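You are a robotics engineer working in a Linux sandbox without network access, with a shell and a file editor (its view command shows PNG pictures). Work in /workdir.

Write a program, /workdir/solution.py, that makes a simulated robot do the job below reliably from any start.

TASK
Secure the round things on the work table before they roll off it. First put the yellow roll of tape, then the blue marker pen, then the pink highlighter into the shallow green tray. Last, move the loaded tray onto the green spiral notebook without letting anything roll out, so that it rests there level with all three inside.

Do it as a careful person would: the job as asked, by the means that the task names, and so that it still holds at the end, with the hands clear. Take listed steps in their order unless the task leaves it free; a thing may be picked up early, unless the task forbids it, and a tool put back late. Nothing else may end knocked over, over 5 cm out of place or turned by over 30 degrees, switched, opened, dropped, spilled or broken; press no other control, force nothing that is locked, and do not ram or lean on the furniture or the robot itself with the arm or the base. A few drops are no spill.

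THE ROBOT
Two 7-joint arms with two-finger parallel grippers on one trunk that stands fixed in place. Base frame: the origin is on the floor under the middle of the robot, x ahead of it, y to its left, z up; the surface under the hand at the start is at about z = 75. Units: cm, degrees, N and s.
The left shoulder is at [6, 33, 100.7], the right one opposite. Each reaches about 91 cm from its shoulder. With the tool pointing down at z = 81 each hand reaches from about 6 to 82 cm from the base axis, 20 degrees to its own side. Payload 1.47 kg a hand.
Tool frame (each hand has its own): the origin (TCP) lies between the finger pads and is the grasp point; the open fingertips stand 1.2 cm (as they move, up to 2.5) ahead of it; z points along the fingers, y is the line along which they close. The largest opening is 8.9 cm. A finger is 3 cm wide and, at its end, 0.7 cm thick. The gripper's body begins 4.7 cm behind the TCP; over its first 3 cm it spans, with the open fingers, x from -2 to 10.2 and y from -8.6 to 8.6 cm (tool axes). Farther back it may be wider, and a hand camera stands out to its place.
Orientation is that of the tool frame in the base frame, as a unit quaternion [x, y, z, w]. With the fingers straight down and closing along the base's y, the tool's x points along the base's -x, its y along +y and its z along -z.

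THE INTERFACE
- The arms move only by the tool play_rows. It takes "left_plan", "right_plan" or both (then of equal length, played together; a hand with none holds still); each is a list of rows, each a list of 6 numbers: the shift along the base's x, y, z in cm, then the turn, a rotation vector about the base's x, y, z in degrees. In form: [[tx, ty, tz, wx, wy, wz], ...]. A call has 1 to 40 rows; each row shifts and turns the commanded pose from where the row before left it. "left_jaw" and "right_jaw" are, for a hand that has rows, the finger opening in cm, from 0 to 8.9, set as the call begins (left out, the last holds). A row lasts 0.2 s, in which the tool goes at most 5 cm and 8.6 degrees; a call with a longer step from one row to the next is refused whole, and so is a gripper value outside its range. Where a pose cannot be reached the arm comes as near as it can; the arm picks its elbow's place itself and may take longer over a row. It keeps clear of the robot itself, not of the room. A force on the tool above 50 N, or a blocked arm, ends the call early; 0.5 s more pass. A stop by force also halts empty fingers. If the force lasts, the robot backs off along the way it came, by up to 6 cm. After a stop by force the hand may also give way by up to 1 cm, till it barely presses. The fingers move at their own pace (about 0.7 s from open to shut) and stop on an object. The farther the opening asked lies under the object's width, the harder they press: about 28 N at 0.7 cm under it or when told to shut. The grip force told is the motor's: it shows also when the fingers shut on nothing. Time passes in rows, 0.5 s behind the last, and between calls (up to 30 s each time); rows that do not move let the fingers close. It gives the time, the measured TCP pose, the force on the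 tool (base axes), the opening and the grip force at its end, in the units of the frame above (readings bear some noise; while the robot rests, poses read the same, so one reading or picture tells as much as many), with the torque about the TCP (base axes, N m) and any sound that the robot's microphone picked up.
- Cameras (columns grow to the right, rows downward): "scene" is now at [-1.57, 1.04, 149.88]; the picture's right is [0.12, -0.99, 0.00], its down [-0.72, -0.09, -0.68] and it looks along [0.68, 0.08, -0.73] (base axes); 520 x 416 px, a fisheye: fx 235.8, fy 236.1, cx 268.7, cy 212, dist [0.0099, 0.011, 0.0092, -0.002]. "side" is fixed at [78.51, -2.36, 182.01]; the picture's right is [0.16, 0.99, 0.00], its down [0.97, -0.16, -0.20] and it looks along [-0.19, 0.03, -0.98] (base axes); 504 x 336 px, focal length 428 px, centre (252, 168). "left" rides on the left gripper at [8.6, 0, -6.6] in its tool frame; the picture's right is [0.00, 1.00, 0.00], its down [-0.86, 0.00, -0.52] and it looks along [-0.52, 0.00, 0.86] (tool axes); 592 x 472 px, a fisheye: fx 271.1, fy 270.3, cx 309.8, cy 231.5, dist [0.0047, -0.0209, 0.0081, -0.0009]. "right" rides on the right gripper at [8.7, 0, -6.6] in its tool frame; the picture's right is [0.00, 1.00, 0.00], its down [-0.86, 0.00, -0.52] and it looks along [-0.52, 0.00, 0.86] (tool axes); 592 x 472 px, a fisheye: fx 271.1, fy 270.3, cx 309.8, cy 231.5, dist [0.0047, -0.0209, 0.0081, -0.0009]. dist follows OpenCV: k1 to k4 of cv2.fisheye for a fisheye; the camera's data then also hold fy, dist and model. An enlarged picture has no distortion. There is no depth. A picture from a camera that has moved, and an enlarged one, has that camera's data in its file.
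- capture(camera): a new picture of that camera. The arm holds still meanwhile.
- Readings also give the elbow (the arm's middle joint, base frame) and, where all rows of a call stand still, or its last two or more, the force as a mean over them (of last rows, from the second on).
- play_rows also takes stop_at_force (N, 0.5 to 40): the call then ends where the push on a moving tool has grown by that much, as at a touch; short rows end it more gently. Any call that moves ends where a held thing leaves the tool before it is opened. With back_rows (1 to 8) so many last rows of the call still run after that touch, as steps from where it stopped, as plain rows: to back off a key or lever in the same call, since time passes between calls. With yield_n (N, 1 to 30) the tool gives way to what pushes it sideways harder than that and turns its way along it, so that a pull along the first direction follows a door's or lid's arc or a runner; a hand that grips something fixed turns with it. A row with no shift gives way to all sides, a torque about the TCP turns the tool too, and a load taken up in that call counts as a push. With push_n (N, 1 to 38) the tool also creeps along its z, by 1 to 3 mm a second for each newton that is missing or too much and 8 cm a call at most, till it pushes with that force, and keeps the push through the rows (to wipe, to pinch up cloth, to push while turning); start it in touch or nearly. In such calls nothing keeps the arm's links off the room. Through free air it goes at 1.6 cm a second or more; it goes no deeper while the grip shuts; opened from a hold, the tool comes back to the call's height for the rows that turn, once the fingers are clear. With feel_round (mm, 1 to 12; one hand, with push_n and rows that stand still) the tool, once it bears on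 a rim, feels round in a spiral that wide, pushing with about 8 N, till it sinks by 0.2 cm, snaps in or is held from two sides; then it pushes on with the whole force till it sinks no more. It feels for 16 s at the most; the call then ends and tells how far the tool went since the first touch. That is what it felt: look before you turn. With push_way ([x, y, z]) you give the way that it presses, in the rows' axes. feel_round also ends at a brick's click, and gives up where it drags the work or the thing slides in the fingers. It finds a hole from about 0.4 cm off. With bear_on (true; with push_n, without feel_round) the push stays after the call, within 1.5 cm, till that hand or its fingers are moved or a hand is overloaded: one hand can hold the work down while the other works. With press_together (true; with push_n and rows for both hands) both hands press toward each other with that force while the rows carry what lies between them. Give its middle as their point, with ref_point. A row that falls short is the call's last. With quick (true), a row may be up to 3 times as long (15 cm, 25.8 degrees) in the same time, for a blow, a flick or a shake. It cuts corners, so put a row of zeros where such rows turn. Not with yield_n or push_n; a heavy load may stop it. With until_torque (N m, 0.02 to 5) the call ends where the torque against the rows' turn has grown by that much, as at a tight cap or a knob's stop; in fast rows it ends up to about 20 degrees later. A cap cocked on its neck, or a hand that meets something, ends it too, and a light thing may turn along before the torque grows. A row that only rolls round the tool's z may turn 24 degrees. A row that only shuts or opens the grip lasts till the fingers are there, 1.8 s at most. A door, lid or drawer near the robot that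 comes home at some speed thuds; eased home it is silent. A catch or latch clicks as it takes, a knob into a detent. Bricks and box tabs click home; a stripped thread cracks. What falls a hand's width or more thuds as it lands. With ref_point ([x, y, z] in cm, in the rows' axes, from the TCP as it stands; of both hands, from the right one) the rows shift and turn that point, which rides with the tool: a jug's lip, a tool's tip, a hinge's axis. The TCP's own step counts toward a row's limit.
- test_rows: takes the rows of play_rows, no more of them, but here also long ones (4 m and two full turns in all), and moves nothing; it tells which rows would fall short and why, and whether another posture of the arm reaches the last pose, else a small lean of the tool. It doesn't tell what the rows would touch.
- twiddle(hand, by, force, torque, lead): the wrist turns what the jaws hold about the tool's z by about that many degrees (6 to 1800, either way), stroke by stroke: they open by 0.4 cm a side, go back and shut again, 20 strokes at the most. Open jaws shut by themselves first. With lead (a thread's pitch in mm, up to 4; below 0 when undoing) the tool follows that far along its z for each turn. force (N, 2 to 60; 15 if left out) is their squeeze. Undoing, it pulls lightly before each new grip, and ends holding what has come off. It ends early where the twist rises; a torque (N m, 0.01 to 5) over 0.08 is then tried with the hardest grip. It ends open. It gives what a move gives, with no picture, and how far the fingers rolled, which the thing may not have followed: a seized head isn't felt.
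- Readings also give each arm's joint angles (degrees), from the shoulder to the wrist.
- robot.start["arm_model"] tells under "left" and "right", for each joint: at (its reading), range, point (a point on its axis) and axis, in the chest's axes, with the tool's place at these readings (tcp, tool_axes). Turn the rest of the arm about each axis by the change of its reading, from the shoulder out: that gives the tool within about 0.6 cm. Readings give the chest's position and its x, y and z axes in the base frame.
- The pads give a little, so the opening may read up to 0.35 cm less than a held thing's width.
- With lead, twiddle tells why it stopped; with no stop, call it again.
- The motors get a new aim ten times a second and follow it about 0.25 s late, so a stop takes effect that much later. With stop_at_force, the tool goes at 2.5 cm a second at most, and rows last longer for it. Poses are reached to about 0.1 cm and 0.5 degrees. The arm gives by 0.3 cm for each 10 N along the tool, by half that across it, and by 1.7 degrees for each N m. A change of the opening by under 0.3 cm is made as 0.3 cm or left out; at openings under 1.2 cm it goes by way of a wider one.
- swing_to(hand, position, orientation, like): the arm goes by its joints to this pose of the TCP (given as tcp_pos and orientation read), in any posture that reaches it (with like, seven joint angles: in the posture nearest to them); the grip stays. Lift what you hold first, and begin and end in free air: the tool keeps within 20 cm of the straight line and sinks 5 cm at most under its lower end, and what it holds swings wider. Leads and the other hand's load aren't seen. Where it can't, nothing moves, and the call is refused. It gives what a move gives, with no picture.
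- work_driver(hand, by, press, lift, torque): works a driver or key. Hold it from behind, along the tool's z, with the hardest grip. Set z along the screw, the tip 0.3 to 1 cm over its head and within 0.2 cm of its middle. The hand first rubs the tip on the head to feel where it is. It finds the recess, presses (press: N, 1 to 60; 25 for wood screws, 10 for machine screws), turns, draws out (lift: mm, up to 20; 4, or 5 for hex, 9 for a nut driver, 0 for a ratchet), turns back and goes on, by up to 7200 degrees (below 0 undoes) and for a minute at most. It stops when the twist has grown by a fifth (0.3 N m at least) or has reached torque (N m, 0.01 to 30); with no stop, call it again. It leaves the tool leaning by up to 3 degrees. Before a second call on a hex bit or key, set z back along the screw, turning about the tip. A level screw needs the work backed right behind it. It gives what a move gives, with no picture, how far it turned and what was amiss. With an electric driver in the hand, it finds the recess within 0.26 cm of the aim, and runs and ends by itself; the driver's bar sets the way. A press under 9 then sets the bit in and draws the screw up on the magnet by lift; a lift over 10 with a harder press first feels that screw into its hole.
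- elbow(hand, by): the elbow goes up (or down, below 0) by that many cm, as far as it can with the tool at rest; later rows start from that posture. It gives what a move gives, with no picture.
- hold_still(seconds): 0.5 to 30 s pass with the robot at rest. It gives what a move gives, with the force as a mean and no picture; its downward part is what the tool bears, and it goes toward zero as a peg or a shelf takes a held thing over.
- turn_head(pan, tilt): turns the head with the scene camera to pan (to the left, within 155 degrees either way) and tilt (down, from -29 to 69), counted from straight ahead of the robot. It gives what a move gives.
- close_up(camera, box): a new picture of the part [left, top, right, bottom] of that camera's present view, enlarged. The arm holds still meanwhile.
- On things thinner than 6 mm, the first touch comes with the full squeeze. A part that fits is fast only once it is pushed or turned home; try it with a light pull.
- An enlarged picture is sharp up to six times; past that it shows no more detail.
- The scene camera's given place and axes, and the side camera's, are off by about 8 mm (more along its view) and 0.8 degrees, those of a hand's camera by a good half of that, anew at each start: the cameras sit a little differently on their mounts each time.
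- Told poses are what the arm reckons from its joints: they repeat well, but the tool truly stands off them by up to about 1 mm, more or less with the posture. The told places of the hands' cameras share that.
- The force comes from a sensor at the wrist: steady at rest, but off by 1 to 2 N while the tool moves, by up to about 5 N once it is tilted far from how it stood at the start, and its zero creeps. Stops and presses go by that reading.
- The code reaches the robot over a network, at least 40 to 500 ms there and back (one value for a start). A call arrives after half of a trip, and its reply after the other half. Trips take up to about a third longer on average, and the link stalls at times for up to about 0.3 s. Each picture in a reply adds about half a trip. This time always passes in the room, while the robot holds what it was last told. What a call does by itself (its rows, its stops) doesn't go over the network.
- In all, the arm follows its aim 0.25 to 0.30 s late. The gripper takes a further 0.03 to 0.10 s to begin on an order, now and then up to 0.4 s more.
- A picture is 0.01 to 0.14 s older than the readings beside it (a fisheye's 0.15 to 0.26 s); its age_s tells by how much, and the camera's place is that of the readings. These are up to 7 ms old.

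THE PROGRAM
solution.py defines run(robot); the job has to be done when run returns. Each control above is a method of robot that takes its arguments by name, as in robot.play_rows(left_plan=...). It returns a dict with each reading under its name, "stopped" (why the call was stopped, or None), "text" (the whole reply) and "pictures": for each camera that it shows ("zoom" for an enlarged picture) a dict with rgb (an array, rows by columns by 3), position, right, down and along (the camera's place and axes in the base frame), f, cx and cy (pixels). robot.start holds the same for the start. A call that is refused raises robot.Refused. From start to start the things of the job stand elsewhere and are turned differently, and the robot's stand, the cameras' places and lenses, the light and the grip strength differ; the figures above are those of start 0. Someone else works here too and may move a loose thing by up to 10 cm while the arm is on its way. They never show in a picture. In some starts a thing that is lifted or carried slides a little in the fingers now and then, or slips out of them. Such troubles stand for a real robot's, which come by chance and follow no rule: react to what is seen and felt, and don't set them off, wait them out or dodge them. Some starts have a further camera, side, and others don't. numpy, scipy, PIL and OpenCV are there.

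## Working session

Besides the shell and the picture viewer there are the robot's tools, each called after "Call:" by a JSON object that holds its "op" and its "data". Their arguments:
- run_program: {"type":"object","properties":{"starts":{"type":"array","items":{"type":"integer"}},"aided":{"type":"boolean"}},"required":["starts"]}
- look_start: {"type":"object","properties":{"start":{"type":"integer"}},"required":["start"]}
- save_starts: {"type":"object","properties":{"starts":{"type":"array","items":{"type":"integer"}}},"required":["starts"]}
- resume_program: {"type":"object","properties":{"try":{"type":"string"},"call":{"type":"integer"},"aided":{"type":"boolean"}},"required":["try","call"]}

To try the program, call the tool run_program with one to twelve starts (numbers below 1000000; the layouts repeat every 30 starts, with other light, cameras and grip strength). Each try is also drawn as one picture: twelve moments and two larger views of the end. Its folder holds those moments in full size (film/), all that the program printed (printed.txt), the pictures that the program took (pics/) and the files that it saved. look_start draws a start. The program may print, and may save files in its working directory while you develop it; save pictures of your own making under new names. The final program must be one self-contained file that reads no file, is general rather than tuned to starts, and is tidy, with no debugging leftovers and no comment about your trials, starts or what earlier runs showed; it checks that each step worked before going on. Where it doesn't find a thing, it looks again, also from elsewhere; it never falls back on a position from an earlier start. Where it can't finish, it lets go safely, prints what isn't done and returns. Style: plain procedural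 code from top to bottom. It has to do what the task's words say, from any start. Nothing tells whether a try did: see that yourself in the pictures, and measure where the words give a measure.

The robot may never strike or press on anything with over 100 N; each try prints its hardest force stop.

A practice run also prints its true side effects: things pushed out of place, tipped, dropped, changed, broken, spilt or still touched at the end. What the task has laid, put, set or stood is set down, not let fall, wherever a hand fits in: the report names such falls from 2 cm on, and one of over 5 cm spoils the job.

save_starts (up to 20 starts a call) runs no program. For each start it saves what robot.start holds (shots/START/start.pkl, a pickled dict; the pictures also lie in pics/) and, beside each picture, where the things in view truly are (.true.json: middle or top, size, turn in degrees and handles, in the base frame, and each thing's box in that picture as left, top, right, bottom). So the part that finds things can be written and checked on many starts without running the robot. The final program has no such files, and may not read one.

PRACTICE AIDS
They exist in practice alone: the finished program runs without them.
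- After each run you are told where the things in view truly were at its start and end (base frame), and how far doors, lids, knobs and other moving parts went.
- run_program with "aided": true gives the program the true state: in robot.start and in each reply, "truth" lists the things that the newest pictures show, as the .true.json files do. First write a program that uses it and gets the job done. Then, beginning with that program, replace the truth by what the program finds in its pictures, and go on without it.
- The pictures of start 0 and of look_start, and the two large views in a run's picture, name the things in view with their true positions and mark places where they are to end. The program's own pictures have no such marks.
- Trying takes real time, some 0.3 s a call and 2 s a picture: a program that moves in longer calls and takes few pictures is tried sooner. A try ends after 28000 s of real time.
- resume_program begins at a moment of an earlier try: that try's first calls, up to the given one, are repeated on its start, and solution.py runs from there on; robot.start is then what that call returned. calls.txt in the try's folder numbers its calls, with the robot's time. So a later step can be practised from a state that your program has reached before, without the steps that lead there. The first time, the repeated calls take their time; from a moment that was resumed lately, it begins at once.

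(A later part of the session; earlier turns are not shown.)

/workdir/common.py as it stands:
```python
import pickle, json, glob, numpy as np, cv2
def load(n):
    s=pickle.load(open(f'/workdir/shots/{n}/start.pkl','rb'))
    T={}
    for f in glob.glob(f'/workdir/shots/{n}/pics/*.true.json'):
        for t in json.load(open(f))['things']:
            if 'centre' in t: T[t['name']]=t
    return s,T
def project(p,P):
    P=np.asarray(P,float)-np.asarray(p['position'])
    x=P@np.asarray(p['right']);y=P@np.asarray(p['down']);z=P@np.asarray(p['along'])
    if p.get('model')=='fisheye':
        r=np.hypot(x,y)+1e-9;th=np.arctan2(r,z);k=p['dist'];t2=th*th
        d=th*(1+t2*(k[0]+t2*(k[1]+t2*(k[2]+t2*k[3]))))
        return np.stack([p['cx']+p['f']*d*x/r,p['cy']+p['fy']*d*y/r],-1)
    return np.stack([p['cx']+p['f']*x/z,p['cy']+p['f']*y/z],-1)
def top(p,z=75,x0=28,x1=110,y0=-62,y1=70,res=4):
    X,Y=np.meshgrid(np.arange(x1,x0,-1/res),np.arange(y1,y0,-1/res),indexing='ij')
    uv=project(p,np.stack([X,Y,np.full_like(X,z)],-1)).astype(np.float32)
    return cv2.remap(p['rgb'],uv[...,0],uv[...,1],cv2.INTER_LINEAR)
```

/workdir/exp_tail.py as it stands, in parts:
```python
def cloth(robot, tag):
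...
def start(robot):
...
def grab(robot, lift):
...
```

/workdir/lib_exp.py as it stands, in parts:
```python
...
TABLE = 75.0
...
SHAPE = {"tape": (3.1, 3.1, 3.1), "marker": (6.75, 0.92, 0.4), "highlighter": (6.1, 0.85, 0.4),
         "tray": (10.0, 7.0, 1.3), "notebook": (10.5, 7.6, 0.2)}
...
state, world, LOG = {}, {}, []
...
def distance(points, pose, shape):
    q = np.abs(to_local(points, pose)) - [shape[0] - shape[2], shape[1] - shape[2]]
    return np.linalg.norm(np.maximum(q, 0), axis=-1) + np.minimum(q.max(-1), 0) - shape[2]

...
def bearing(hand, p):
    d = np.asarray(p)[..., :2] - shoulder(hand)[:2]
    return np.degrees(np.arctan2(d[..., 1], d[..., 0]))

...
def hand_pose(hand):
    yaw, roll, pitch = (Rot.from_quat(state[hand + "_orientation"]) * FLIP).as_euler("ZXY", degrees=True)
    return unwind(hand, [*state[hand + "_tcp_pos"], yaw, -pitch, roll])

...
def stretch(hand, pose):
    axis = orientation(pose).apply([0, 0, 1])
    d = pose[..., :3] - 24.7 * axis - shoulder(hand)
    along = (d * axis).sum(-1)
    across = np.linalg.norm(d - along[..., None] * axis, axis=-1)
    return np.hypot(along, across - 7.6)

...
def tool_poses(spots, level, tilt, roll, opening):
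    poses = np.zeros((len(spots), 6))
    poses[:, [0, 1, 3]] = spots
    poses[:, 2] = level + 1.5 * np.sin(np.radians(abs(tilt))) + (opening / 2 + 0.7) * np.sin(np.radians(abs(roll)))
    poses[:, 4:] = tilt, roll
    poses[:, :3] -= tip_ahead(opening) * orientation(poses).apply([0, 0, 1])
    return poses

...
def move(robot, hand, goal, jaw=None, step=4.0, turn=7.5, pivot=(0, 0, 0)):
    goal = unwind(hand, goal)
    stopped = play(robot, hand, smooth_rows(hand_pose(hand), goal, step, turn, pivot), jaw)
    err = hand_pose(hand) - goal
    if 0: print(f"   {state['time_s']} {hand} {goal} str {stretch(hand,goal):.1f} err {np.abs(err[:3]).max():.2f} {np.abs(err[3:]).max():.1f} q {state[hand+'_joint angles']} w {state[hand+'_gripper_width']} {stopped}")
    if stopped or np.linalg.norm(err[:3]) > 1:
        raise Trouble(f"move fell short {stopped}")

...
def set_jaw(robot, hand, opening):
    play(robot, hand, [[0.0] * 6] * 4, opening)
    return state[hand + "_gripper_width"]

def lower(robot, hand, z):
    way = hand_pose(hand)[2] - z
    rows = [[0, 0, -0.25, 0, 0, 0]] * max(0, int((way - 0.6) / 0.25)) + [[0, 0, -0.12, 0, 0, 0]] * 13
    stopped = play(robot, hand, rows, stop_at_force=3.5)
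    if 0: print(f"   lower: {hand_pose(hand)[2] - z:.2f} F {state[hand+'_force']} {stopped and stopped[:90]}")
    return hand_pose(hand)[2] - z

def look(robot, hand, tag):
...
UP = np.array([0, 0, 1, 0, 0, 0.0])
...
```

```bash
cd /workdir; python3 - <<'E'
from common import *
import sys; sys.path.insert(0,'.')
from lib_exp import to_local,distance,SHAPE
np.set_printoptions(precision=1,suppress=True)
C=np.array([[82.2,0.7],[68.3,-3.3],[71.5,-17.4],[85.4,-13.5]])
for n in range(30):
    ph=None
    for m in (n,n+30):
        if m<40:
            s,T=load(m)
            if 'blue phone' in T: ph=np.array(T['blue phone']['centre'][:2])-[75,15]
            if 'screen cloth' in T: ph=(np.array(T['screen cloth']['centre'][:2])-[76.7,-8.8]).round()
    if ph is None: print(n,'?'); continue
    t=T['small tray'];p=[*t['centre'][:2],t['yaw']]
    d=distance(C+ph,p,SHAPE['tray'])
    e=np.concatenate([np.linspace(C[i],C[(i+1)%4],20) for i in range(4)])+ph
    print(n,ph,p,'corner dist',d[1:3],'overlap %.1f'%distance(e,p,SHAPE['tray']).min(),'book',T['notebook']['centre'][:2])
E
cat lib_exp.py exp_tail.py > solution.py; cat >> solution.py <<'E'
def run(robot):
    start(robot); hand = 'right'
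    c = cloth(robot, 'start')
    pick = grab(robot, 0.3)
    spot = c + [3.5, 5.5]
    pin = tool_poses(np.array([[*spot, bearing('left', spot)]]), TABLE + 0.1, 40, 0, 0)[0]
    print('pin', pin, stretch('left', pin))
    move(robot, 'left', pin + [-6, 6, 10, 0, 0, 0], jaw=0)
    move(robot, 'left', pin + 4 * UP)
    robot.capture(camera='left')
    print('touch', lower(robot, 'left', pin[2]), state['left_force'])
    move(robot, 'left', hand_pose('left') - 0.3 * UP, step=0.2); cloth(robot, 'pinned'); print(state['left_force'])
    robot.close_up(camera='scene', box=[200, 130, 400, 280])
    d = world['tray'][:2] - c; d /= np.linalg.norm(d)
    try:
        for k in range(1, 7):
            p = pick + np.r_[d * 2 * k, 0.3, 0, 0, 0] if abs(world['tray'][1] + 8.2) < 0.5 else pick + np.r_[d * 2 * k, 0.3 + min(k, 3), 0, 0, 0]
            move(robot, hand, p, step=1); cloth(robot, f'slid {2*k}'); print('     ', state['left_force'], state['right_force'])
        p[2] = pick[2] + 3.5
        move(robot, hand, p, step=0.8); cloth(robot, 'up')
        move(robot, 'left', pin + 4 * UP); cloth(robot, 'let go')
        move(robot, hand, p - 3.5 * UP, step=0.8)
    except Trouble as e:
        print('slip', state['time_s'], hand_pose(hand)[2] - pick[2], e)
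    set_jaw(robot, hand, 1.8); move(robot, hand, hand_pose(hand) + 10 * UP); look(robot, hand, 'again')
E
```

```text
0 [0. 0.] [66.0, -8.2, -155.0] corner dist [-3.5  3.7] overlap -6.6 book [76.3, -36.3]
1 [ 0. 10.] [62.0, 7.0, -90.0] corner dist [-0.7  5.6] overlap -0.7 book [54.2, -24.4]
2 [ 0. 10.] [64.7, 4.0, -166.0] corner dist [-5.3  5.7] overlap -5.9 book [51.3, -17.9]
3 [-5.  0.] [52.5, 0.0, 156.0] corner dist [ 1.2 10.7] overlap 1.2 book [65.5, -37.6]
4 [5. 5.] [59.5, 3.1, 17.0] corner dist [ 2.8 13.1] overlap 2.8 book [55.8, -31.9]
5 ?
6 [5. 0.] [64.2, 2.3, 170.0] corner dist [-0.1 12.1] overlap -0.1 book [64.4, -39.3]
7 [5. 5.] [61.1, 0.8, -132.0] corner dist [ 1.5 13.3] overlap 1.5 book [84.0, -26.9]
8 [0. 5.] [66.9, -2.3, 16.0] corner dist [-3.5  4. ] overlap -6.7 book [56.8, -34.8]
9 [5. 5.] [70.2, -7.4, 167.0] corner dist [ 2.6 -2.7] overlap -5.1 book [64.2, -36.9]
10 [-10.  -5.] [42.3, 7.4, 177.0] corner dist [10.9 24.7] overlap 10.9 book [73.8, -45.3]
11 [-5.  0.] [56.5, -5.6, -90.0] corner dist [-0.2  4. ] overlap -0.2 book [62.4, -31.9]
12 [5. 5.] [69.9, 0.0, 74.0] corner dist [-4.2  3. ] overlap -4.2 book [81.2, -27.0]
13 [0. 0.] [53.7, -2.1, -124.0] corner dist [ 5.8 16.3] overlap 5.8 book [71.3, -37.6]
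14 [ 5. 10.] [72.0, 3.8, -92.0] corner dist [-5.8  1. ] overlap -5.8 book [68.0, -27.1]
15 [5. 5.] [65.4, -2.6, -74.0] corner dist [1.8 3.1] overlap 1.2 book [83.2, -35.4]
16 [-5. 10.] [63.7, -1.5, -117.0] corner dist [-2.9 -1.8] overlap -6.8 book [64.7, -24.6]
17 [-5.  5.] [58.2, -5.7, 97.0] corner dist [-1.   0.4] overlap -1.0 book [41.3, -32.9]
18 [-5.  5.] [57.0, -1.0, -158.0] corner dist [-3.1  7.1] overlap -3.6 book [60.5, -26.0]
19 [0. 5.] [64.6, -7.5, 0.0] corner dist [ 2.2 -2.1] overlap -4.6 book [52.9, -33.2]
20 [0. 5.] [56.8, 2.9, -166.0] corner dist [ 0.9 11.5] overlap 0.8 book [77.0, -35.6]
21 [0. 0.] [64.0, -12.3, -86.0] corner dist [-1.3  0.1] overlap -2.0 book [53.4, -37.2]
22 [0. 5.] [66.8, -3.7, 80.0] corner dist [-4.4 -0.9] overlap -5.8 book [57.5, -33.7]
23 [-5.  0.] [60.9, -4.4, -7.0] corner dist [-5.6  5.2] overlap -7.0 book [50.6, -31.3]
24 [0. 0.] [66.2, -9.1, -9.0] corner dist [-0.9  0.4] overlap -6.6 book [77.1, -32.0]
25 [ 0. 10.] [60.1, 11.1, -69.0] corner dist [-0.9 11.4] overlap -1.1 book [82.8, -21.4]
26 [ 0. 10.] [53.1, 4.0, -26.0] corner dist [ 3.8 11.5] overlap 3.8 book [66.9, -23.4]
27 [0. 5.] [54.4, 13.1, -88.0] corner dist [ 7.1 19. ] overlap 7.1 book [77.7, -30.8]
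28 [0. 0.] [66.8, -1.8, -175.0] corner dist [-5.4  9. ] overlap -5.8 book [73.2, -34.0]
29 [5. 0.] [53.3, 16.7, 178.0] corner dist [16.8 30.4] overlap 16.8 book [85.7, -34.4]
```

Call:
{"op": "run_program", "data": {"starts": [0,8], "aided": true}}

```text
start 0: the program ran to its end; ended at 58 s after 37 calls; force stops 0; side effects: none; picture: runs/008_start0/film.png
truly, at the start (base frame, cm): insulating tape middle [58.9, 20.7, 75.9], turned -136.0 degrees; small tray top [66.0, -8.2, 75.5], turned -155.0 degrees; marker pen middle [64.7, 36.1, 75.9], turned -4.0 degrees; highlighter middle [58.9, -28.0, 75.8], turned 27.0 degrees; small tray middle [66.0, -8.2, 76.3], turned -155.0 degrees; notebook middle [76.3, -36.3, 75.6], turned 15.0 degrees; blue phone middle [75.0, 15.0, 75.4], turned 4.0 degrees
truly, at the end (base frame, cm): insulating tape middle [58.9, 20.7, 75.9], turned -136.0 degrees; small tray top [54.3, -7.3, 75.5], turned -155.0 degrees; marker pen middle [64.7, 36.1, 75.9], turned -4.0 degrees; highlighter middle [58.9, -28.0, 75.8], turned 27.0 degrees; small tray middle [54.3, -7.4, 76.3], turned -155.0 degrees; notebook middle [76.3, -36.3, 75.6], turned 15.0 degrees; empty cable box middle [87.8, 4.8, 76.3], turned -176.0 degrees; screen cloth middle [68.1, -6.5, 75.1], its own corners [[71.5, 2.8, 75.1], [59.3, -2.1, 75.0], [64.1, -15.4, 75.1], [77.3, -9.8, 75.1]], 100% lying open; lamp button middle [97.1, -4.0, 77.3], slid to -0.0 (shut 0.0, open 0.2); blue phone middle [75.0, 15.0, 75.4], turned 4.0 degrees; cordless reading lamp middle [100.0, -7.0, 87.5], turned -95.0 degrees; lamp head middle [95.5, -6.6, 100.7], turned to -0.4 degrees (shut -20.0, open 50.0); gadget drawer middle [58.7, -10.5, 62.3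], slid to 0.0 (shut 0.0, open 32.8); table phone plug middle [77.5, 28.5, 75.3], turned -87.0 degrees; wooden phone stand middle [102.5, -23.1, 80.9], turned -100.0 degrees; table charging cable middle [97.9, 24.8, 75.2]
truly, parts that move: lamp head turns from -20 (shut) to 50 (open) degrees: -0.4 at the start, -0.4 to -0.4 on the way, -0.4 at the end; gadget drawer slides from 0 (shut) to 328 (open) mm: 0 at the start, 0 to 0 on the way, 0 at the end; lamp button slides from 0 (shut) to 2 (open) mm: -0 at the start, -0 to -0 on the way, -0 at the end
start tray [66.0, -8.2, 76.3] 0 cloth [76.7, -8.8, 75.1] z [75.1 75.  75.1 75.1] local [-4.43 -3.34] 8.88
pin [ 78.8   -2.62  77.92 -26.07  40.     0.  ] 59.990062193111946
touch 0.02199103312227635 [-0.7, -1.4, 0.2]
pinned tray [66.1, -8.1, 76.5] 0 cloth [76.7, -8.8, 75.1] z [75.1 75.2 75.1 75.1] local [-4.2  -3.34] 0.4
[-0.9, -0.8, 3.4]
slid 2 tray [64.2, -8.0, 76.3] 0 cloth [76.7, -8.8, 75.1] z [75.1 75.1 75.1 75.1] local [-5.93 -2.53] 0.4
      [-1.0, -1.2, 3.2] [0.2, -0.1, -0.1]
slid 4 tray [62.2, -7.8, 76.3] 0 cloth [76.7, -8.8, 75.1] z [75.1 75.1 75.1 75.1] local [-7.65 -1.51] 0.4
      [-1.0, -0.9, 3.0] [0.2, -0.3, -0.4]
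slid 6 tray [60.2, -7.8, 76.3] 0 cloth [76.4, -8.6, 75.1] z [75.1 75.  75.1 75.1] local [-8.84 -0.73] 0.4
      [-1.0, -0.9, 3.5] [0.8, -0.1, -0.2]
slid 8 tray [58.7, -7.6, 76.4] 1 cloth [75.7, -8.3, 75.1] z [75.1 75.2 75.1 75.1] local [-9.01 -0.74] 0.43
      [-5.3, -1.3, 4.2] [6.1, 0.3, -0.5]
slid 10 tray [56.2, -7.4, 76.3] 0 cloth [73.3, -7.9, 75.2] z [75.7 75.1 75.1 75.1] local [-8.84 -0.51] 0.43
      [-5.0, -1.0, 4.9] [5.1, 0.2, -0.7]
slid 12 tray [54.4, -7.3, 76.3] 0 cloth [71.9, -7.7, 75.2] z [75.8 75.1 75.1 75.1] local [-8.84 -0.44] 0.43
      [-7.0, -1.0, 4.5] [6.8, 0.2, -0.3]
up tray [54.4, -7.4, 79.0] 2 cloth [71.7, -7.6, 75.8] z [76.3 77.3 75.1 75.1] local [-9.37 -0.58] 0.49
let go tray [53.8, -7.4, 79.2] 1 cloth [68.0, -6.5, 75.3] z [75.1 77.8 75.1 75.1] local [-8.35 -1.6 ] 0.4

start 8: the program ran to its end; ended at 58 s after 37 calls; force stops 0; side effects: none; picture: runs/008_start8/film.png
truly, at the start (base frame, cm): insulating tape middle [67.0, 19.6, 75.9], turned -85.0 degrees; small tray top [66.9, -2.3, 75.5], turned 16.0 degrees; marker pen middle [68.5, 32.2, 75.9], turned 1.0 degrees; highlighter middle [43.8, -15.0, 75.8], turned 45.0 degrees; small tray middle [66.9, -2.3, 76.3], turned 16.0 degrees; notebook middle [56.8, -34.8, 75.6], turned 15.0 degrees; blue phone middle [75.0, 20.0, 75.4], turned 4.0 degrees; table phone plug middle [77.5, 33.5, 75.3], turned -87.0 degrees; screen cloth middle [76.7, -3.8, 75.1], its own corners [[82.2, 5.7, 75.1], [68.6, 1.7, 75.0], [71.5, -12.4, 75.1], [85.4, -8.5, 75.1]], 100% lying open; white charger middle [78.0, 42.8, 76.3], turned -95.0 degrees; empty cable box middle [87.8, 9.8, 76.3], turned -176.0 degrees; gadget drawer middle [58.7, -5.5, 62.3], slid to 0.0 (shut 0.0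, open 32.8); table wide usb plug middle [82.5, 42.4, 76.4], turned -95.0 degrees; lamp head middle [95.5, -1.6, 100.7], turned to -0.4 degrees (shut -20.0, open 50.0)
truly, at the end (base frame, cm): insulating tape middle [67.0, 19.6, 75.9], turned -85.0 degrees; small tray top [55.2, -0.3, 75.4], turned 16.0 degrees; marker pen middle [68.5, 32.2, 75.9], turned 1.0 degrees; highlighter middle [43.8, -15.0, 75.8], turned 45.0 degrees; small tray middle [55.2, -0.3, 76.2], turned 16.0 degrees; notebook middle [56.8, -34.8, 75.6], turned 15.0 degrees; screen cloth middle [75.9, -3.1, 75.1], its own corners [[82.6, 5.4, 75.1], [68.5, 3.6, 75.2], [69.3, -10.7, 75.1], [83.7, -9.1, 75.1]], 100% lying open; empty cable box middle [87.8, 9.8, 76.3], turned -176.0 degrees; lamp button middle [97.1, 1.0, 77.3], slid to -0.0 (shut 0.0, open 0.2); blue phone middle [75.0, 20.0, 75.4], turned 4.0 degrees; cordless reading lamp middle [100.0, -2.0, 87.5], turned -95.0 degrees; lamp head middle [95.5, -1.6, 100.7], turned to -0.4 degrees (shut -20.0, open 50.0); gadget drawer middle [58.7, -5.5, 62.3], slid to 0.0 (shut 0.0, open 32.8); wooden phone stand middle [102.5, -18.1, 80.9], turned -100.0 degrees; table phone plug middle [77.5, 33.5, 75.3], turned -87.0 degrees; table charging cable middle [97.9, 29.8, 75.2]
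truly, parts that move: gadget drawer slides from 0 (shut) to 328 (open) mm: 0 at the start, 0 to 0 on the way, 0 at the end; lamp head turns from -20 (shut) to 50 (open) degrees: -0.4 at the start, -0.4 to -0.4 on the way, -0.4 at the end; lamp button slides from 0 (shut) to 2 (open) mm: -0 at the start, -0 to -0 on the way, -0 at the end
start tray [66.9, -2.3, 76.3] 0 cloth [76.7, -3.8, 75.1] z [75.1 75.  75.1 75.1] local [2.74 3.38] 8.88
pin [ 78.77   2.3   77.92 -22.87  40.     0.  ] 57.94108264177896
touch 0.2319910331222843 [-0.1, -0.6, 1.4]
pinned tray [67.0, -2.2, 76.6] 0 cloth [76.7, -3.8, 75.1] z [75.1 75.3 75.1 75.1] local [2.64 3.4 ] 0.41
[-0.6, -0.5, 4.3]
slid 2 tray [65.0, -1.9, 77.6] 0 cloth [76.7, -3.8, 75.1] z [75.1 76.3 75.1 75.1] local [4.62 2.32] 0.41
      [-0.6, -0.6, 4.2] [0.2, -0.3, -0.9]
slid 4 tray [63.0, -1.6, 78.6] 1 cloth [76.8, -3.8, 75.2] z [75.1 77.4 75.1 75.1] local [6.86 1.05] 0.41
      [-0.6, -0.6, 4.2] [-0.1, -0.1, -1.0]
slid 6 tray [61.0, -1.3, 79.5] 1 cloth [76.8, -3.8, 75.3] z [75.1 78.2 75.1 75.1] local [ 8.8  -0.13] 0.41
      [-0.4, -0.5, 4.1] [-0.1, 0.0, -1.5]
slid 8 tray [59.2, -1.0, 79.6] 1 cloth [76.1, -3.4, 75.6] z [76.7 78.3 75.1 75.1] local [ 8.9 -0. ] 0.41
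      [-3.3, -0.7, 5.1] [3.7, 0.6, -2.5]
slid 10 tray [56.9, -0.6, 79.6] 0 cloth [75.9, -3.1, 75.1] z [75.1 75.1 75.1 75.1] local [12.32  0.62] 0.41
      [-0.4, -0.2, 4.2] [0.1, -0.1, -1.2]
slid 12 tray [55.1, -0.4, 78.9] 1 cloth [75.9, -3.1, 75.1] z [75.1 75.1 75.1 75.1] local [13.98  0.15] 0.41
      [-0.4, -0.1, 4.2] [0.0, -0.2, -1.0]
up tray [55.1, -0.3, 79.1] 1 cloth [75.9, -3.1, 75.1] z [75.1 75.1 75.1 75.1] local [13.96  0.06] 0.41
let go tray [55.1, -0.3, 79.1] 1 cloth [75.9, -3.1, 75.1] z [75.1 75.2 75.1 75.1] local [13.96  0.06] 0.41
```

```bash
cd /workdir && ls -la && cat aided.py
```

```text
total 112
drwxr-xr-x  7 agent agent  4096 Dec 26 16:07 .
drwxr-xr-x 22 root  root   4096 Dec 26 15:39 ..
-rw-r--r--  1 agent agent 15789 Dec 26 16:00 aided.py
-rw-r--r--  1 agent agent  2319 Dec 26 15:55 an1.py
-rw-r--r--  1 agent agent  1251 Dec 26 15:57 an2.py
-rw-r--r--  1 agent agent  1275 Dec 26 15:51 base_exp.py
-rw-r--r--  1 agent agent  1022 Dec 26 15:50 common.py
-rw-r--r--  1 agent agent  1608 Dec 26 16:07 exp_tail.py
-rw-r--r--  1 agent agent   882 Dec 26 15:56 kin.py
-rw-r--r--  1 agent agent 14833 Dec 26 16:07 lib_exp.py
-rw-r--r--  1 agent agent  1311 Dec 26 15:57 pack.py
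drwxr-xr-x  2 agent agent  4096 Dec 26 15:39 pics
drwxr-xr-x 20 agent agent  4096 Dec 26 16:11 runs
-rw-r--r--  1 agent agent   484 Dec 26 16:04 sheet.py
drwxr-xr-x 42 agent agent  4096 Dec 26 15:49 shots
-rw-r--r--  1 agent agent 17859 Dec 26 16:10 solution.py
drwxr-xr-x  3 agent agent  4096 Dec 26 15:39 start0
drwxr-xr-x  2 agent agent  4096 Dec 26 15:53 v
import itertools, pickle
import numpy as np
from scipy.spatial.transform import Rotation as Rot
np.set_printoptions(precision=2, suppress=True, linewidth=200)

TABLE = 75.0
HANDS = ("left", "right")
SIDE = {"left": 1, "right": -1}
ITEMS = ("tape", "marker", "highlighter")
SHAPE = {"tape": (3.1, 3.1, 3.1), "marker": (6.75, 0.92, 0.4), "highlighter": (6.1, 0.85, 0.4),
         "tray": (10.0, 7.0, 1.3), "notebook": (10.5, 7.6, 0.2)}
HEIGHT = {"tape": 1.9, "marker": 1.8, "highlighter": 1.7, "tray": 2.5, "notebook": 1.3}
TRAY_INSIDE = (9.6, 6.6, 0.9)
TRAY_FLOOR = 0.5
SLOTS = {"tape": (5.3, -2.5, 0), "marker": (-0.1, 3.2, 9), "highlighter": (-3.0, -2.0, 29)}
FLIP = Rot.from_quat([1, 0, 0, 0])
CARRY = 4.0
state, world, LOG = {}, {}, []
NAMES = {"insulating tape": "tape", "marker pen": "marker", "highlighter": "highlighter", "small tray": "tray", "notebook": "notebook"}
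TRUE = {}

class Trouble(Exception):
    pass

def note(r):
    state.update({k: v for k, v in r.items() if k not in ("pictures",)})
    return r

def wrap(a, period=360):
    return (a + period / 2) % period - period / 2

def to_base(points, pose):
    pose = np.asarray(pose, float)
    c, s = np.cos(np.radians(pose[..., 2])), np.sin(np.radians(pose[..., 2]))
    u, v = points[..., 0], points[..., 1]
    return np.stack([pose[..., 0] + c * u - s * v, pose[..., 1] + s * u + c * v], -1)

def to_local(points, pose):
    pose = np.asarray(pose, float)
    c, s = np.cos(np.radians(pose[..., 2])), np.sin(np.radians(pose[..., 2]))
    x, y = points[..., 0] - pose[..., 0], points[..., 1] - pose[..., 1]
    return np.stack([c * x + s * y, c * y - s * x], -1)

def compose(pose, local):
    local = np.asarray(local, float); pose = np.asarray(pose, float)
    return np.concatenate([to_base(local, pose), (pose[..., 2] + local[..., 2])[..., None]], -1)

def distance(points, pose, shape):
    q = np.abs(to_local(points, pose)) - [shape[0] - shape[2], shape[1] - shape[2]]
    return np.linalg.norm(np.maximum(q, 0), axis=-1) + np.minimum(q.max(-1), 0) - shape[2]

def outline(name):
    a, b, _ = SHAPE[name]
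    if name == "tape":
        t = np.linspace(0, 2 * np.pi, 20, endpoint=False)
        return a * np.c_[np.cos(t), np.sin(t)]
    return np.array([(u, v) for u in np.linspace(-a, a, 13) for v in (-b, b)])

def finger_points(opening):
    return np.array([(u, s * (opening / 2 + t)) for u in (-1.5, 0, 1.5) for s in (-1, 1) for t in (0, 0.7)])

def grid(*axes):
    return np.stack(np.meshgrid(*axes, indexing="ij"), -1).reshape(-1, len(axes)).astype(float)

def shoulder(hand):
    return np.array([6, 33 * SIDE[hand], 100.7])

def bearing(hand, p):
    d = np.asarray(p)[..., :2] - shoulder(hand)[:2]
    return np.degrees(np.arctan2(d[..., 1], d[..., 0]))

def unwind(hand, pose):
    pose = np.array(pose, float)
    b = bearing(hand, pose)
    pose[..., 3] = b + wrap(pose[..., 3] - b)
    return pose

def orientation(pose):
    return Rot.from_euler("ZXY", np.asarray(pose)[..., [3, 5, 4]] * [1, 1, -1], degrees=True) * FLIP

def hand_pose(hand):
    yaw, roll, pitch = (Rot.from_quat(state[hand + "_orientation"]) * FLIP).as_euler("ZXY", degrees=True)
    return unwind(hand, [*state[hand + "_tcp_pos"], yaw, -pitch, roll])

def tip_ahead(opening):
    return np.interp(opening, [0, 1.8, 3, 4.5, 6, 7.2, 8.9], [2.42, 2.49, 2.46, 2.35, 2.1, 1.8, 1.25])

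def stretch(hand, pose):
    axis = orientation(pose).apply([0, 0, 1])
    d = pose[..., :3] - 24.7 * axis - shoulder(hand)
    along = (d * axis).sum(-1)
    across = np.linalg.norm(d - along[..., None] * axis, axis=-1)
    return np.hypot(along, across - 7.6)

def strain(hand, pose):
    s = stretch(hand, pose + [0, 0, CARRY, 0, 0, 0])
    turn = np.abs(wrap(pose[..., 3] - bearing(hand, pose)))
    cost = 0.15 * np.maximum(s - 60, 0) + 0.2 * (turn / 90) ** 2 + 0.012 * np.abs(pose[..., 4]) + 0.03 * np.abs(pose[..., 5])
    return np.where((s < 64.0) & (turn < 150), cost, np.inf)

def tool_poses(spots, level, tilt, roll, opening):
    poses = np.zeros((len(spots), 6))
    poses[:, [0, 1, 3]] = spots
    poses[:, 2] = level + 1.5 * np.sin(np.radians(abs(tilt))) + (opening / 2 + 0.7) * np.sin(np.radians(abs(roll)))
    poses[:, 4:] = tilt, roll
    poses[:, :3] -= tip_ahead(opening) * orientation(poses).apply([0, 0, 1])
    return poses

def raised(hand, pose, by):
    pose = pose + [0, 0, by, 0, 0, 0]
    while stretch(hand, pose) > 63.0:
        d = pose[:2] - shoulder(hand)[:2]
        pose[:2] -= 0.5 * d / np.linalg.norm(d)
    return unwind(hand, pose)

def rows_between(start, goal, parts, pivot=(0, 0, 0)):
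    poses = start + np.asarray(parts)[:, None] * (goal - start)
    turns = orientation(poses)
    arms = turns.apply(pivot)
    places = poses[:, :3] + arms[0] + np.asarray(parts)[:, None] * (arms[-1] - arms[0]) - arms
    return np.c_[np.diff(places, axis=0), (turns[1:] * turns[:-1].inv()).as_rotvec(degrees=True)].tolist()

def smooth_rows(start, goal, step, turn, pivot=(0, 0, 0)):
    fine = np.array(rows_between(start, goal, np.linspace(0, 1, 21), pivot))
    need = 20 * max(np.linalg.norm(fine[:, :3], axis=1).max() / step, np.linalg.norm(fine[:, 3:], axis=1).max() / turn)
    n = int(need) + 3
    speed = np.minimum(np.minimum(np.arange(1, n + 1), np.arange(n, 0, -1)), 3)
    return rows_between(start, goal, np.r_[0, np.cumsum(speed)] / speed.sum(), pivot)

def play(robot, hand, rows, jaw=None, **options):
    for first in range(0, len(rows), 40):
        if jaw is not None:
            options[hand + "_jaw"] = float(jaw)
        reply = note(robot.play_rows(**{hand + "_plan": rows[first:first + 40]}, **options))
        if reply["stopped"]:
            return reply["stopped"]

def move(robot, hand, goal, jaw=None, step=4.0, turn=7.5, pivot=(0, 0, 0)):
    goal = unwind(hand, goal)
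    stopped = play(robot, hand, smooth_rows(hand_pose(hand), goal, step, turn, pivot), jaw)
    err = hand_pose(hand) - goal
    print(f"   {state['time_s']} {hand} {goal} str {stretch(hand,goal):.1f} err {np.abs(err[:3]).max():.2f} {np.abs(err[3:]).max():.1f} q {state[hand+'_joint angles']} w {state[hand+'_gripper_width']} {stopped}")
    if stopped or np.linalg.norm(err[:3]) > 1:
        raise Trouble(f"move fell short {stopped}")

def reachable(robot, hand, poses):
    rows, start = [], hand_pose(hand)
    for goal in poses:
        goal = unwind(hand, goal)
        rows += rows_between(start, goal, np.linspace(0, 1, 2 + int(abs(goal[3] - start[3]) / 45)))
        start = goal
    reply = robot.test_rows(**{hand + "_plan": rows})
    if "fall short" in reply["text"]: print("   TEST", reply["text"])
    return "fall short" not in reply["text"]

def set_jaw(robot, hand, opening):
    play(robot, hand, [[0.0] * 6] * 4, opening)
    return state[hand + "_gripper_width"]

def lower(robot, hand, z):
    way = hand_pose(hand)[2] - z
    rows = [[0, 0, -0.25, 0, 0, 0]] * max(0, int((way - 0.6) / 0.25)) + [[0, 0, -0.12, 0, 0, 0]] * 13
    stopped = play(robot, hand, rows, stop_at_force=3.5)
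    print(f"   lower: {hand_pose(hand)[2] - z:.2f} F {state[hand+'_force']} {stopped and stopped[:90]}")
    return hand_pose(hand)[2] - z

def look(robot, hand, tag):
    r = robot.capture(camera=hand)
    for t in r["truth"]:
        if t["name"] in NAMES and "centre" in t:
            n = NAMES[t["name"]]
            p = np.array([*t["centre"][:2], t["yaw"] + (90 if n == "notebook" else 0)])
            if n in world and np.linalg.norm(p[:2] - world[n][:2]) > 0.35: print("   seen elsewhere:", n, world[n], p, t["centre"][2], t["tilt"])
            world[n] = p; TRUE[n] = t
    LOG.append(dict(tag=tag, hand=hand, pic=r["pictures"][hand], truth=dict(TRUE), seen=r["truth"], state={k: v for k, v in state.items() if k not in ('text', 'truth', 'arm_model')}))

def survey_pose(hand):
    return np.array([59, 24 * SIDE[hand] + 2, 118, 0, 13, 0.0])

def park_pose(hand):
    return np.array([48, 46 * SIDE[hand], 108, 0, 0, 0.0])

def slot(name):
    u, v, yaw = SLOTS[name]; a, b = state["mirror"]
    return compose(world["tray"], [a * u, b * v, a * b * yaw])

def place_options(name):
    spots = grid(np.arange(-6, 6.1, 0.3), np.arange(-4.5, 4.6, 0.3), np.arange(-90, 90, 15 if name == "tape" else 5))
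    spots = compose(world["tray"], spots)
    points = to_base(np.r_[outline(name), finger_points(2 * SHAPE[name][1] + 0.3)], spots[:, None])
    room = -distance(points, world["tray"], TRAY_INSIDE).max(1)
    spots, points, room = spots[room > 0], points[room > 0], room[room > 0]
    later = np.full(len(spots), 1.0)
    for other in ITEMS:
        if other != name and in_tray(other):
            room = np.minimum(room, distance(points, world[other], SHAPE[other]).min(1))
        elif other != name:
            later = np.minimum(later, distance(points[:, :-12], slot(other), SHAPE[other]).min(1))
    off = np.linalg.norm(spots[:, :2] - slot(name)[:2], axis=1)
    if name != "tape":
        off += np.abs(wrap(spots[:, 2] - slot(name)[2], 180)) / 10
    cost = 3 * np.maximum(0.7 - room, 0) + 0.5 * (1 - later) + 0.15 * off
    best = np.argsort(cost)[:1500]
    return np.r_[spots[best], spots[best] + [0, 0, 180]], np.tile(cost[best], 2)

def in_tray(name):
    return distance(to_base(outline(name), world[name]), world["tray"], TRAY_INSIDE).max() < 0.4

def cheapest(hand, options, level, tilt, rolls, width):
    best = (np.inf, None, None)
    for roll in rolls:
        poses = tool_poses(options[0], level, tilt, roll, width)
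        cost = options[1] + strain(hand, poses)
        i = np.argmin(cost)
        if cost[i] < best[0]: best = (cost[i], unwind(hand, poses[i]), options[0][i])
    return best

def plan_item(name, hands):
    width = 2 * SHAPE[name][1]
    picks = compose(world[name], grid([0], [0], np.arange(0, 360, 10 if name == "tape" else 180)))
    picks = (picks, np.zeros(len(picks)))
    places = place_options(name)
    plans = []
    for hand in hands:
        for tilt in (0, 10, 20, 30):
            a = cheapest(hand, picks, TABLE + 0.3, tilt, (0,), width)
            b = cheapest(hand, places, TABLE + TRAY_FLOOR + 0.3, tilt, (0,) if name == "tape" else (0, -10, 10, -20, 20), width)
            if np.isfinite(a[0] + b[0]): plans.append((a[0] + b[0], hand, a[1], b[1]))
    return sorted(plans, key=lambda p: p[0])

UP = np.array([0, 0, 1, 0, 0, 0.0])
def put_item(robot, name):
    width = 2 * SHAPE[name][1]
    plans = plan_item(name, HANDS)
    print(name, plans[:2])
    _, hand, pick, place = plans[0]
    other = HANDS[1 - HANDS.index(hand)]
    move(robot, other, park_pose(other))
    opening = width + 1.8
    move(robot, hand, raised(hand, pick, 13), jaw=opening)
    look(robot, hand, "look " + name)
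    for k in range(3):
        for _, hand, pick, place in plan_item(name, [hand]):
            if reachable(robot, hand, [pick + CARRY * UP, pick, pick + CARRY * UP, place + CARRY * UP, place]): break
        move(robot, hand, pick + 3.5 * UP)
        old = world[name]
        look(robot, hand, "hover " + name)
        if np.linalg.norm(old[:2] - world[name][:2]) < 0.3: break
    extra = (tip_ahead(width) - tip_ahead(opening)) * np.cos(np.radians(pick[4])) + 0.3
    lower(robot, hand, pick[2] - extra)
    move(robot, hand, hand_pose(hand) + extra * UP)
    print("   width", set_jaw(robot, hand, width - 0.9), state[hand + "_finger_force"])
    move(robot, hand, hand_pose(hand) + CARRY * UP, step=1.5)
    look(robot, hand, "lifted " + name)
    move(robot, hand, place + (CARRY - TRAY_FLOOR) * UP, step=2.5, turn=6)
    look(robot, hand, "over " + name)
    lower(robot, hand, place[2])
    set_jaw(robot, hand, width + 0.8)
    move(robot, hand, hand_pose(hand) + 4 * UP, step=1.5)
    move(robot, hand, raised(hand, hand_pose(hand), 10))
    look(robot, hand, "placed " + name)
    print("   PLACED", name, to_local(world[name], world["tray"]), wrap(world[name][2] - world["tray"][2], 180), "planned", to_local(place[:2], world["tray"]), wrap(place[3] - world["tray"][2], 180), TRUE[name]["centre"][2])

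def plan_tray():
    plans = []
    hand = "right"
    for tilt in (0, 10, 20, 30, -10):
        for u, side, flip, turn in itertools.product((0, -1.5, 1.5, -3, 3), (-1, 1), (0, 180), (0, 180)):
            grip = np.array([u, 6.8 * side, flip])
            spots = np.array([compose(world["tray"], grip), compose(world["notebook"] + [0, 0, turn], grip)])
            poses = tool_poses(spots, TABLE + TRAY_FLOOR + 0.3, tilt, 0, 0.4)
            poses[1, 2] += 1.3
            room = min(distance(to_base(finger_points(1.8), spots[0]), world[n], SHAPE[n]).min() for n in ITEMS)
            cost = strain(hand, poses).sum() + 0.1 * abs(u) + 3 * max(0.5 - room, 0) + 0.001 * abs(np.diff(unwind(hand, poses)[:, 3])[0])
            if np.isfinite(cost): plans.append((cost, hand, *unwind(hand, poses)))
    return sorted(plans, key=lambda p: p[0])

def head(robot, tag):
    p = world["notebook"]
    if tag == "before":
        note(robot.turn_head(pan=float(np.degrees(np.arctan2(p[1], p[0]))), tilt=42))
    r = robot.close_up(camera="scene", box=[190, 140, 340, 270])
    LOG.append(dict(tag="head " + tag, hand="scene", pic=r["pictures"]["zoom"], truth=dict(TRUE), seen=r["truth"], state={}))

def move_tray(robot):
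    move(robot, "left", park_pose("left"))
    hand = "right"
    p = world["notebook"]
    move(robot, hand, raised(hand, np.array([p[0] - 6, p[1], 85, bearing(hand, p), 15, 0]), 12), jaw=1.8)
    look(robot, hand, "look notebook"); head(robot, "before")
    plans = plan_tray(); print("tray", plans[:2])
    move(robot, hand, raised(hand, plans[0][2], 13))
    look(robot, hand, "look tray")
    for k in range(3):
        for _, hand, pick, place in plan_tray():
            if reachable(robot, hand, [pick + CARRY * UP, pick, pick + CARRY * UP, place + 2.5 * UP, place]): break
        move(robot, hand, pick + 3.5 * UP)
        old = world["tray"]
        look(robot, hand, "hover tray")
        if np.linalg.norm(old[:2] - world["tray"][:2]) < 0.3: break
    lower(robot, hand, pick[2] - 0.3)
    move(robot, hand, hand_pose(hand) + 0.3 * UP)
    print("   width", set_jaw(robot, hand, 0), state[hand + "_finger_force"], state[hand + "_force"])
    pivot = orientation(hand_pose(hand)).inv().apply(np.r_[world["tray"][:2], 76] - hand_pose(hand)[:3])
    move(robot, hand, hand_pose(hand) + 3.5 * UP, step=0.8)
    look(robot, hand, "lifted tray"); print(TRUE["tray"], state[hand + "_force"])
    move(robot, hand, place + 2.2 * UP, step=1.6, turn=4, pivot=pivot)
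    look(robot, hand, "over tray"); head(robot, "over"); print(TRUE["tray"])
    lower(robot, hand, place[2])
    set_jaw(robot, hand, 1.8)
    move(robot, hand, hand_pose(hand) + 4 * UP, step=1.5)
    move(robot, hand, raised(hand, np.array([p[0] - 6, p[1], 85, bearing(hand, p), 15, 0]), 12))
    look(robot, hand, "placed tray"); print(TRUE["tray"], TRUE["notebook"])

def run(robot):
    note(robot.start)
    try:
        for hand in HANDS:
            p = survey_pose(hand)
            b = float(bearing(hand, p))
            note(robot.swing_to(hand=hand, position=p[:3].tolist(), orientation=orientation(p).as_quat().tolist(), like=[-b * SIDE[hand], 20, 0, 110, 0, 100, -b * SIDE[hand]]))
            print(hand, state[hand + "_joint angles"], hand_pose(hand))
        for hand in HANDS: look(robot, hand, "survey")
        state["mirror"] = min(itertools.product((-1, 1), (-1, 1)), key=lambda m: np.linalg.norm(to_base(np.array([5.3 * m[0], -2.5 * m[1]]), world["tray"]) - shoulder("left")[:2]))
        for name in ITEMS: put_item(robot, name)
        move_tray(robot)
        for hand in HANDS[::-1]: move(robot, hand, survey_pose(hand), jaw=8.9)
        for hand in HANDS: look(robot, hand, "survey end")
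    except Trouble as e:
        print("TROUBLE", e)
    finally:
        pickle.dump(LOG, open("log.pkl", "wb"))
```

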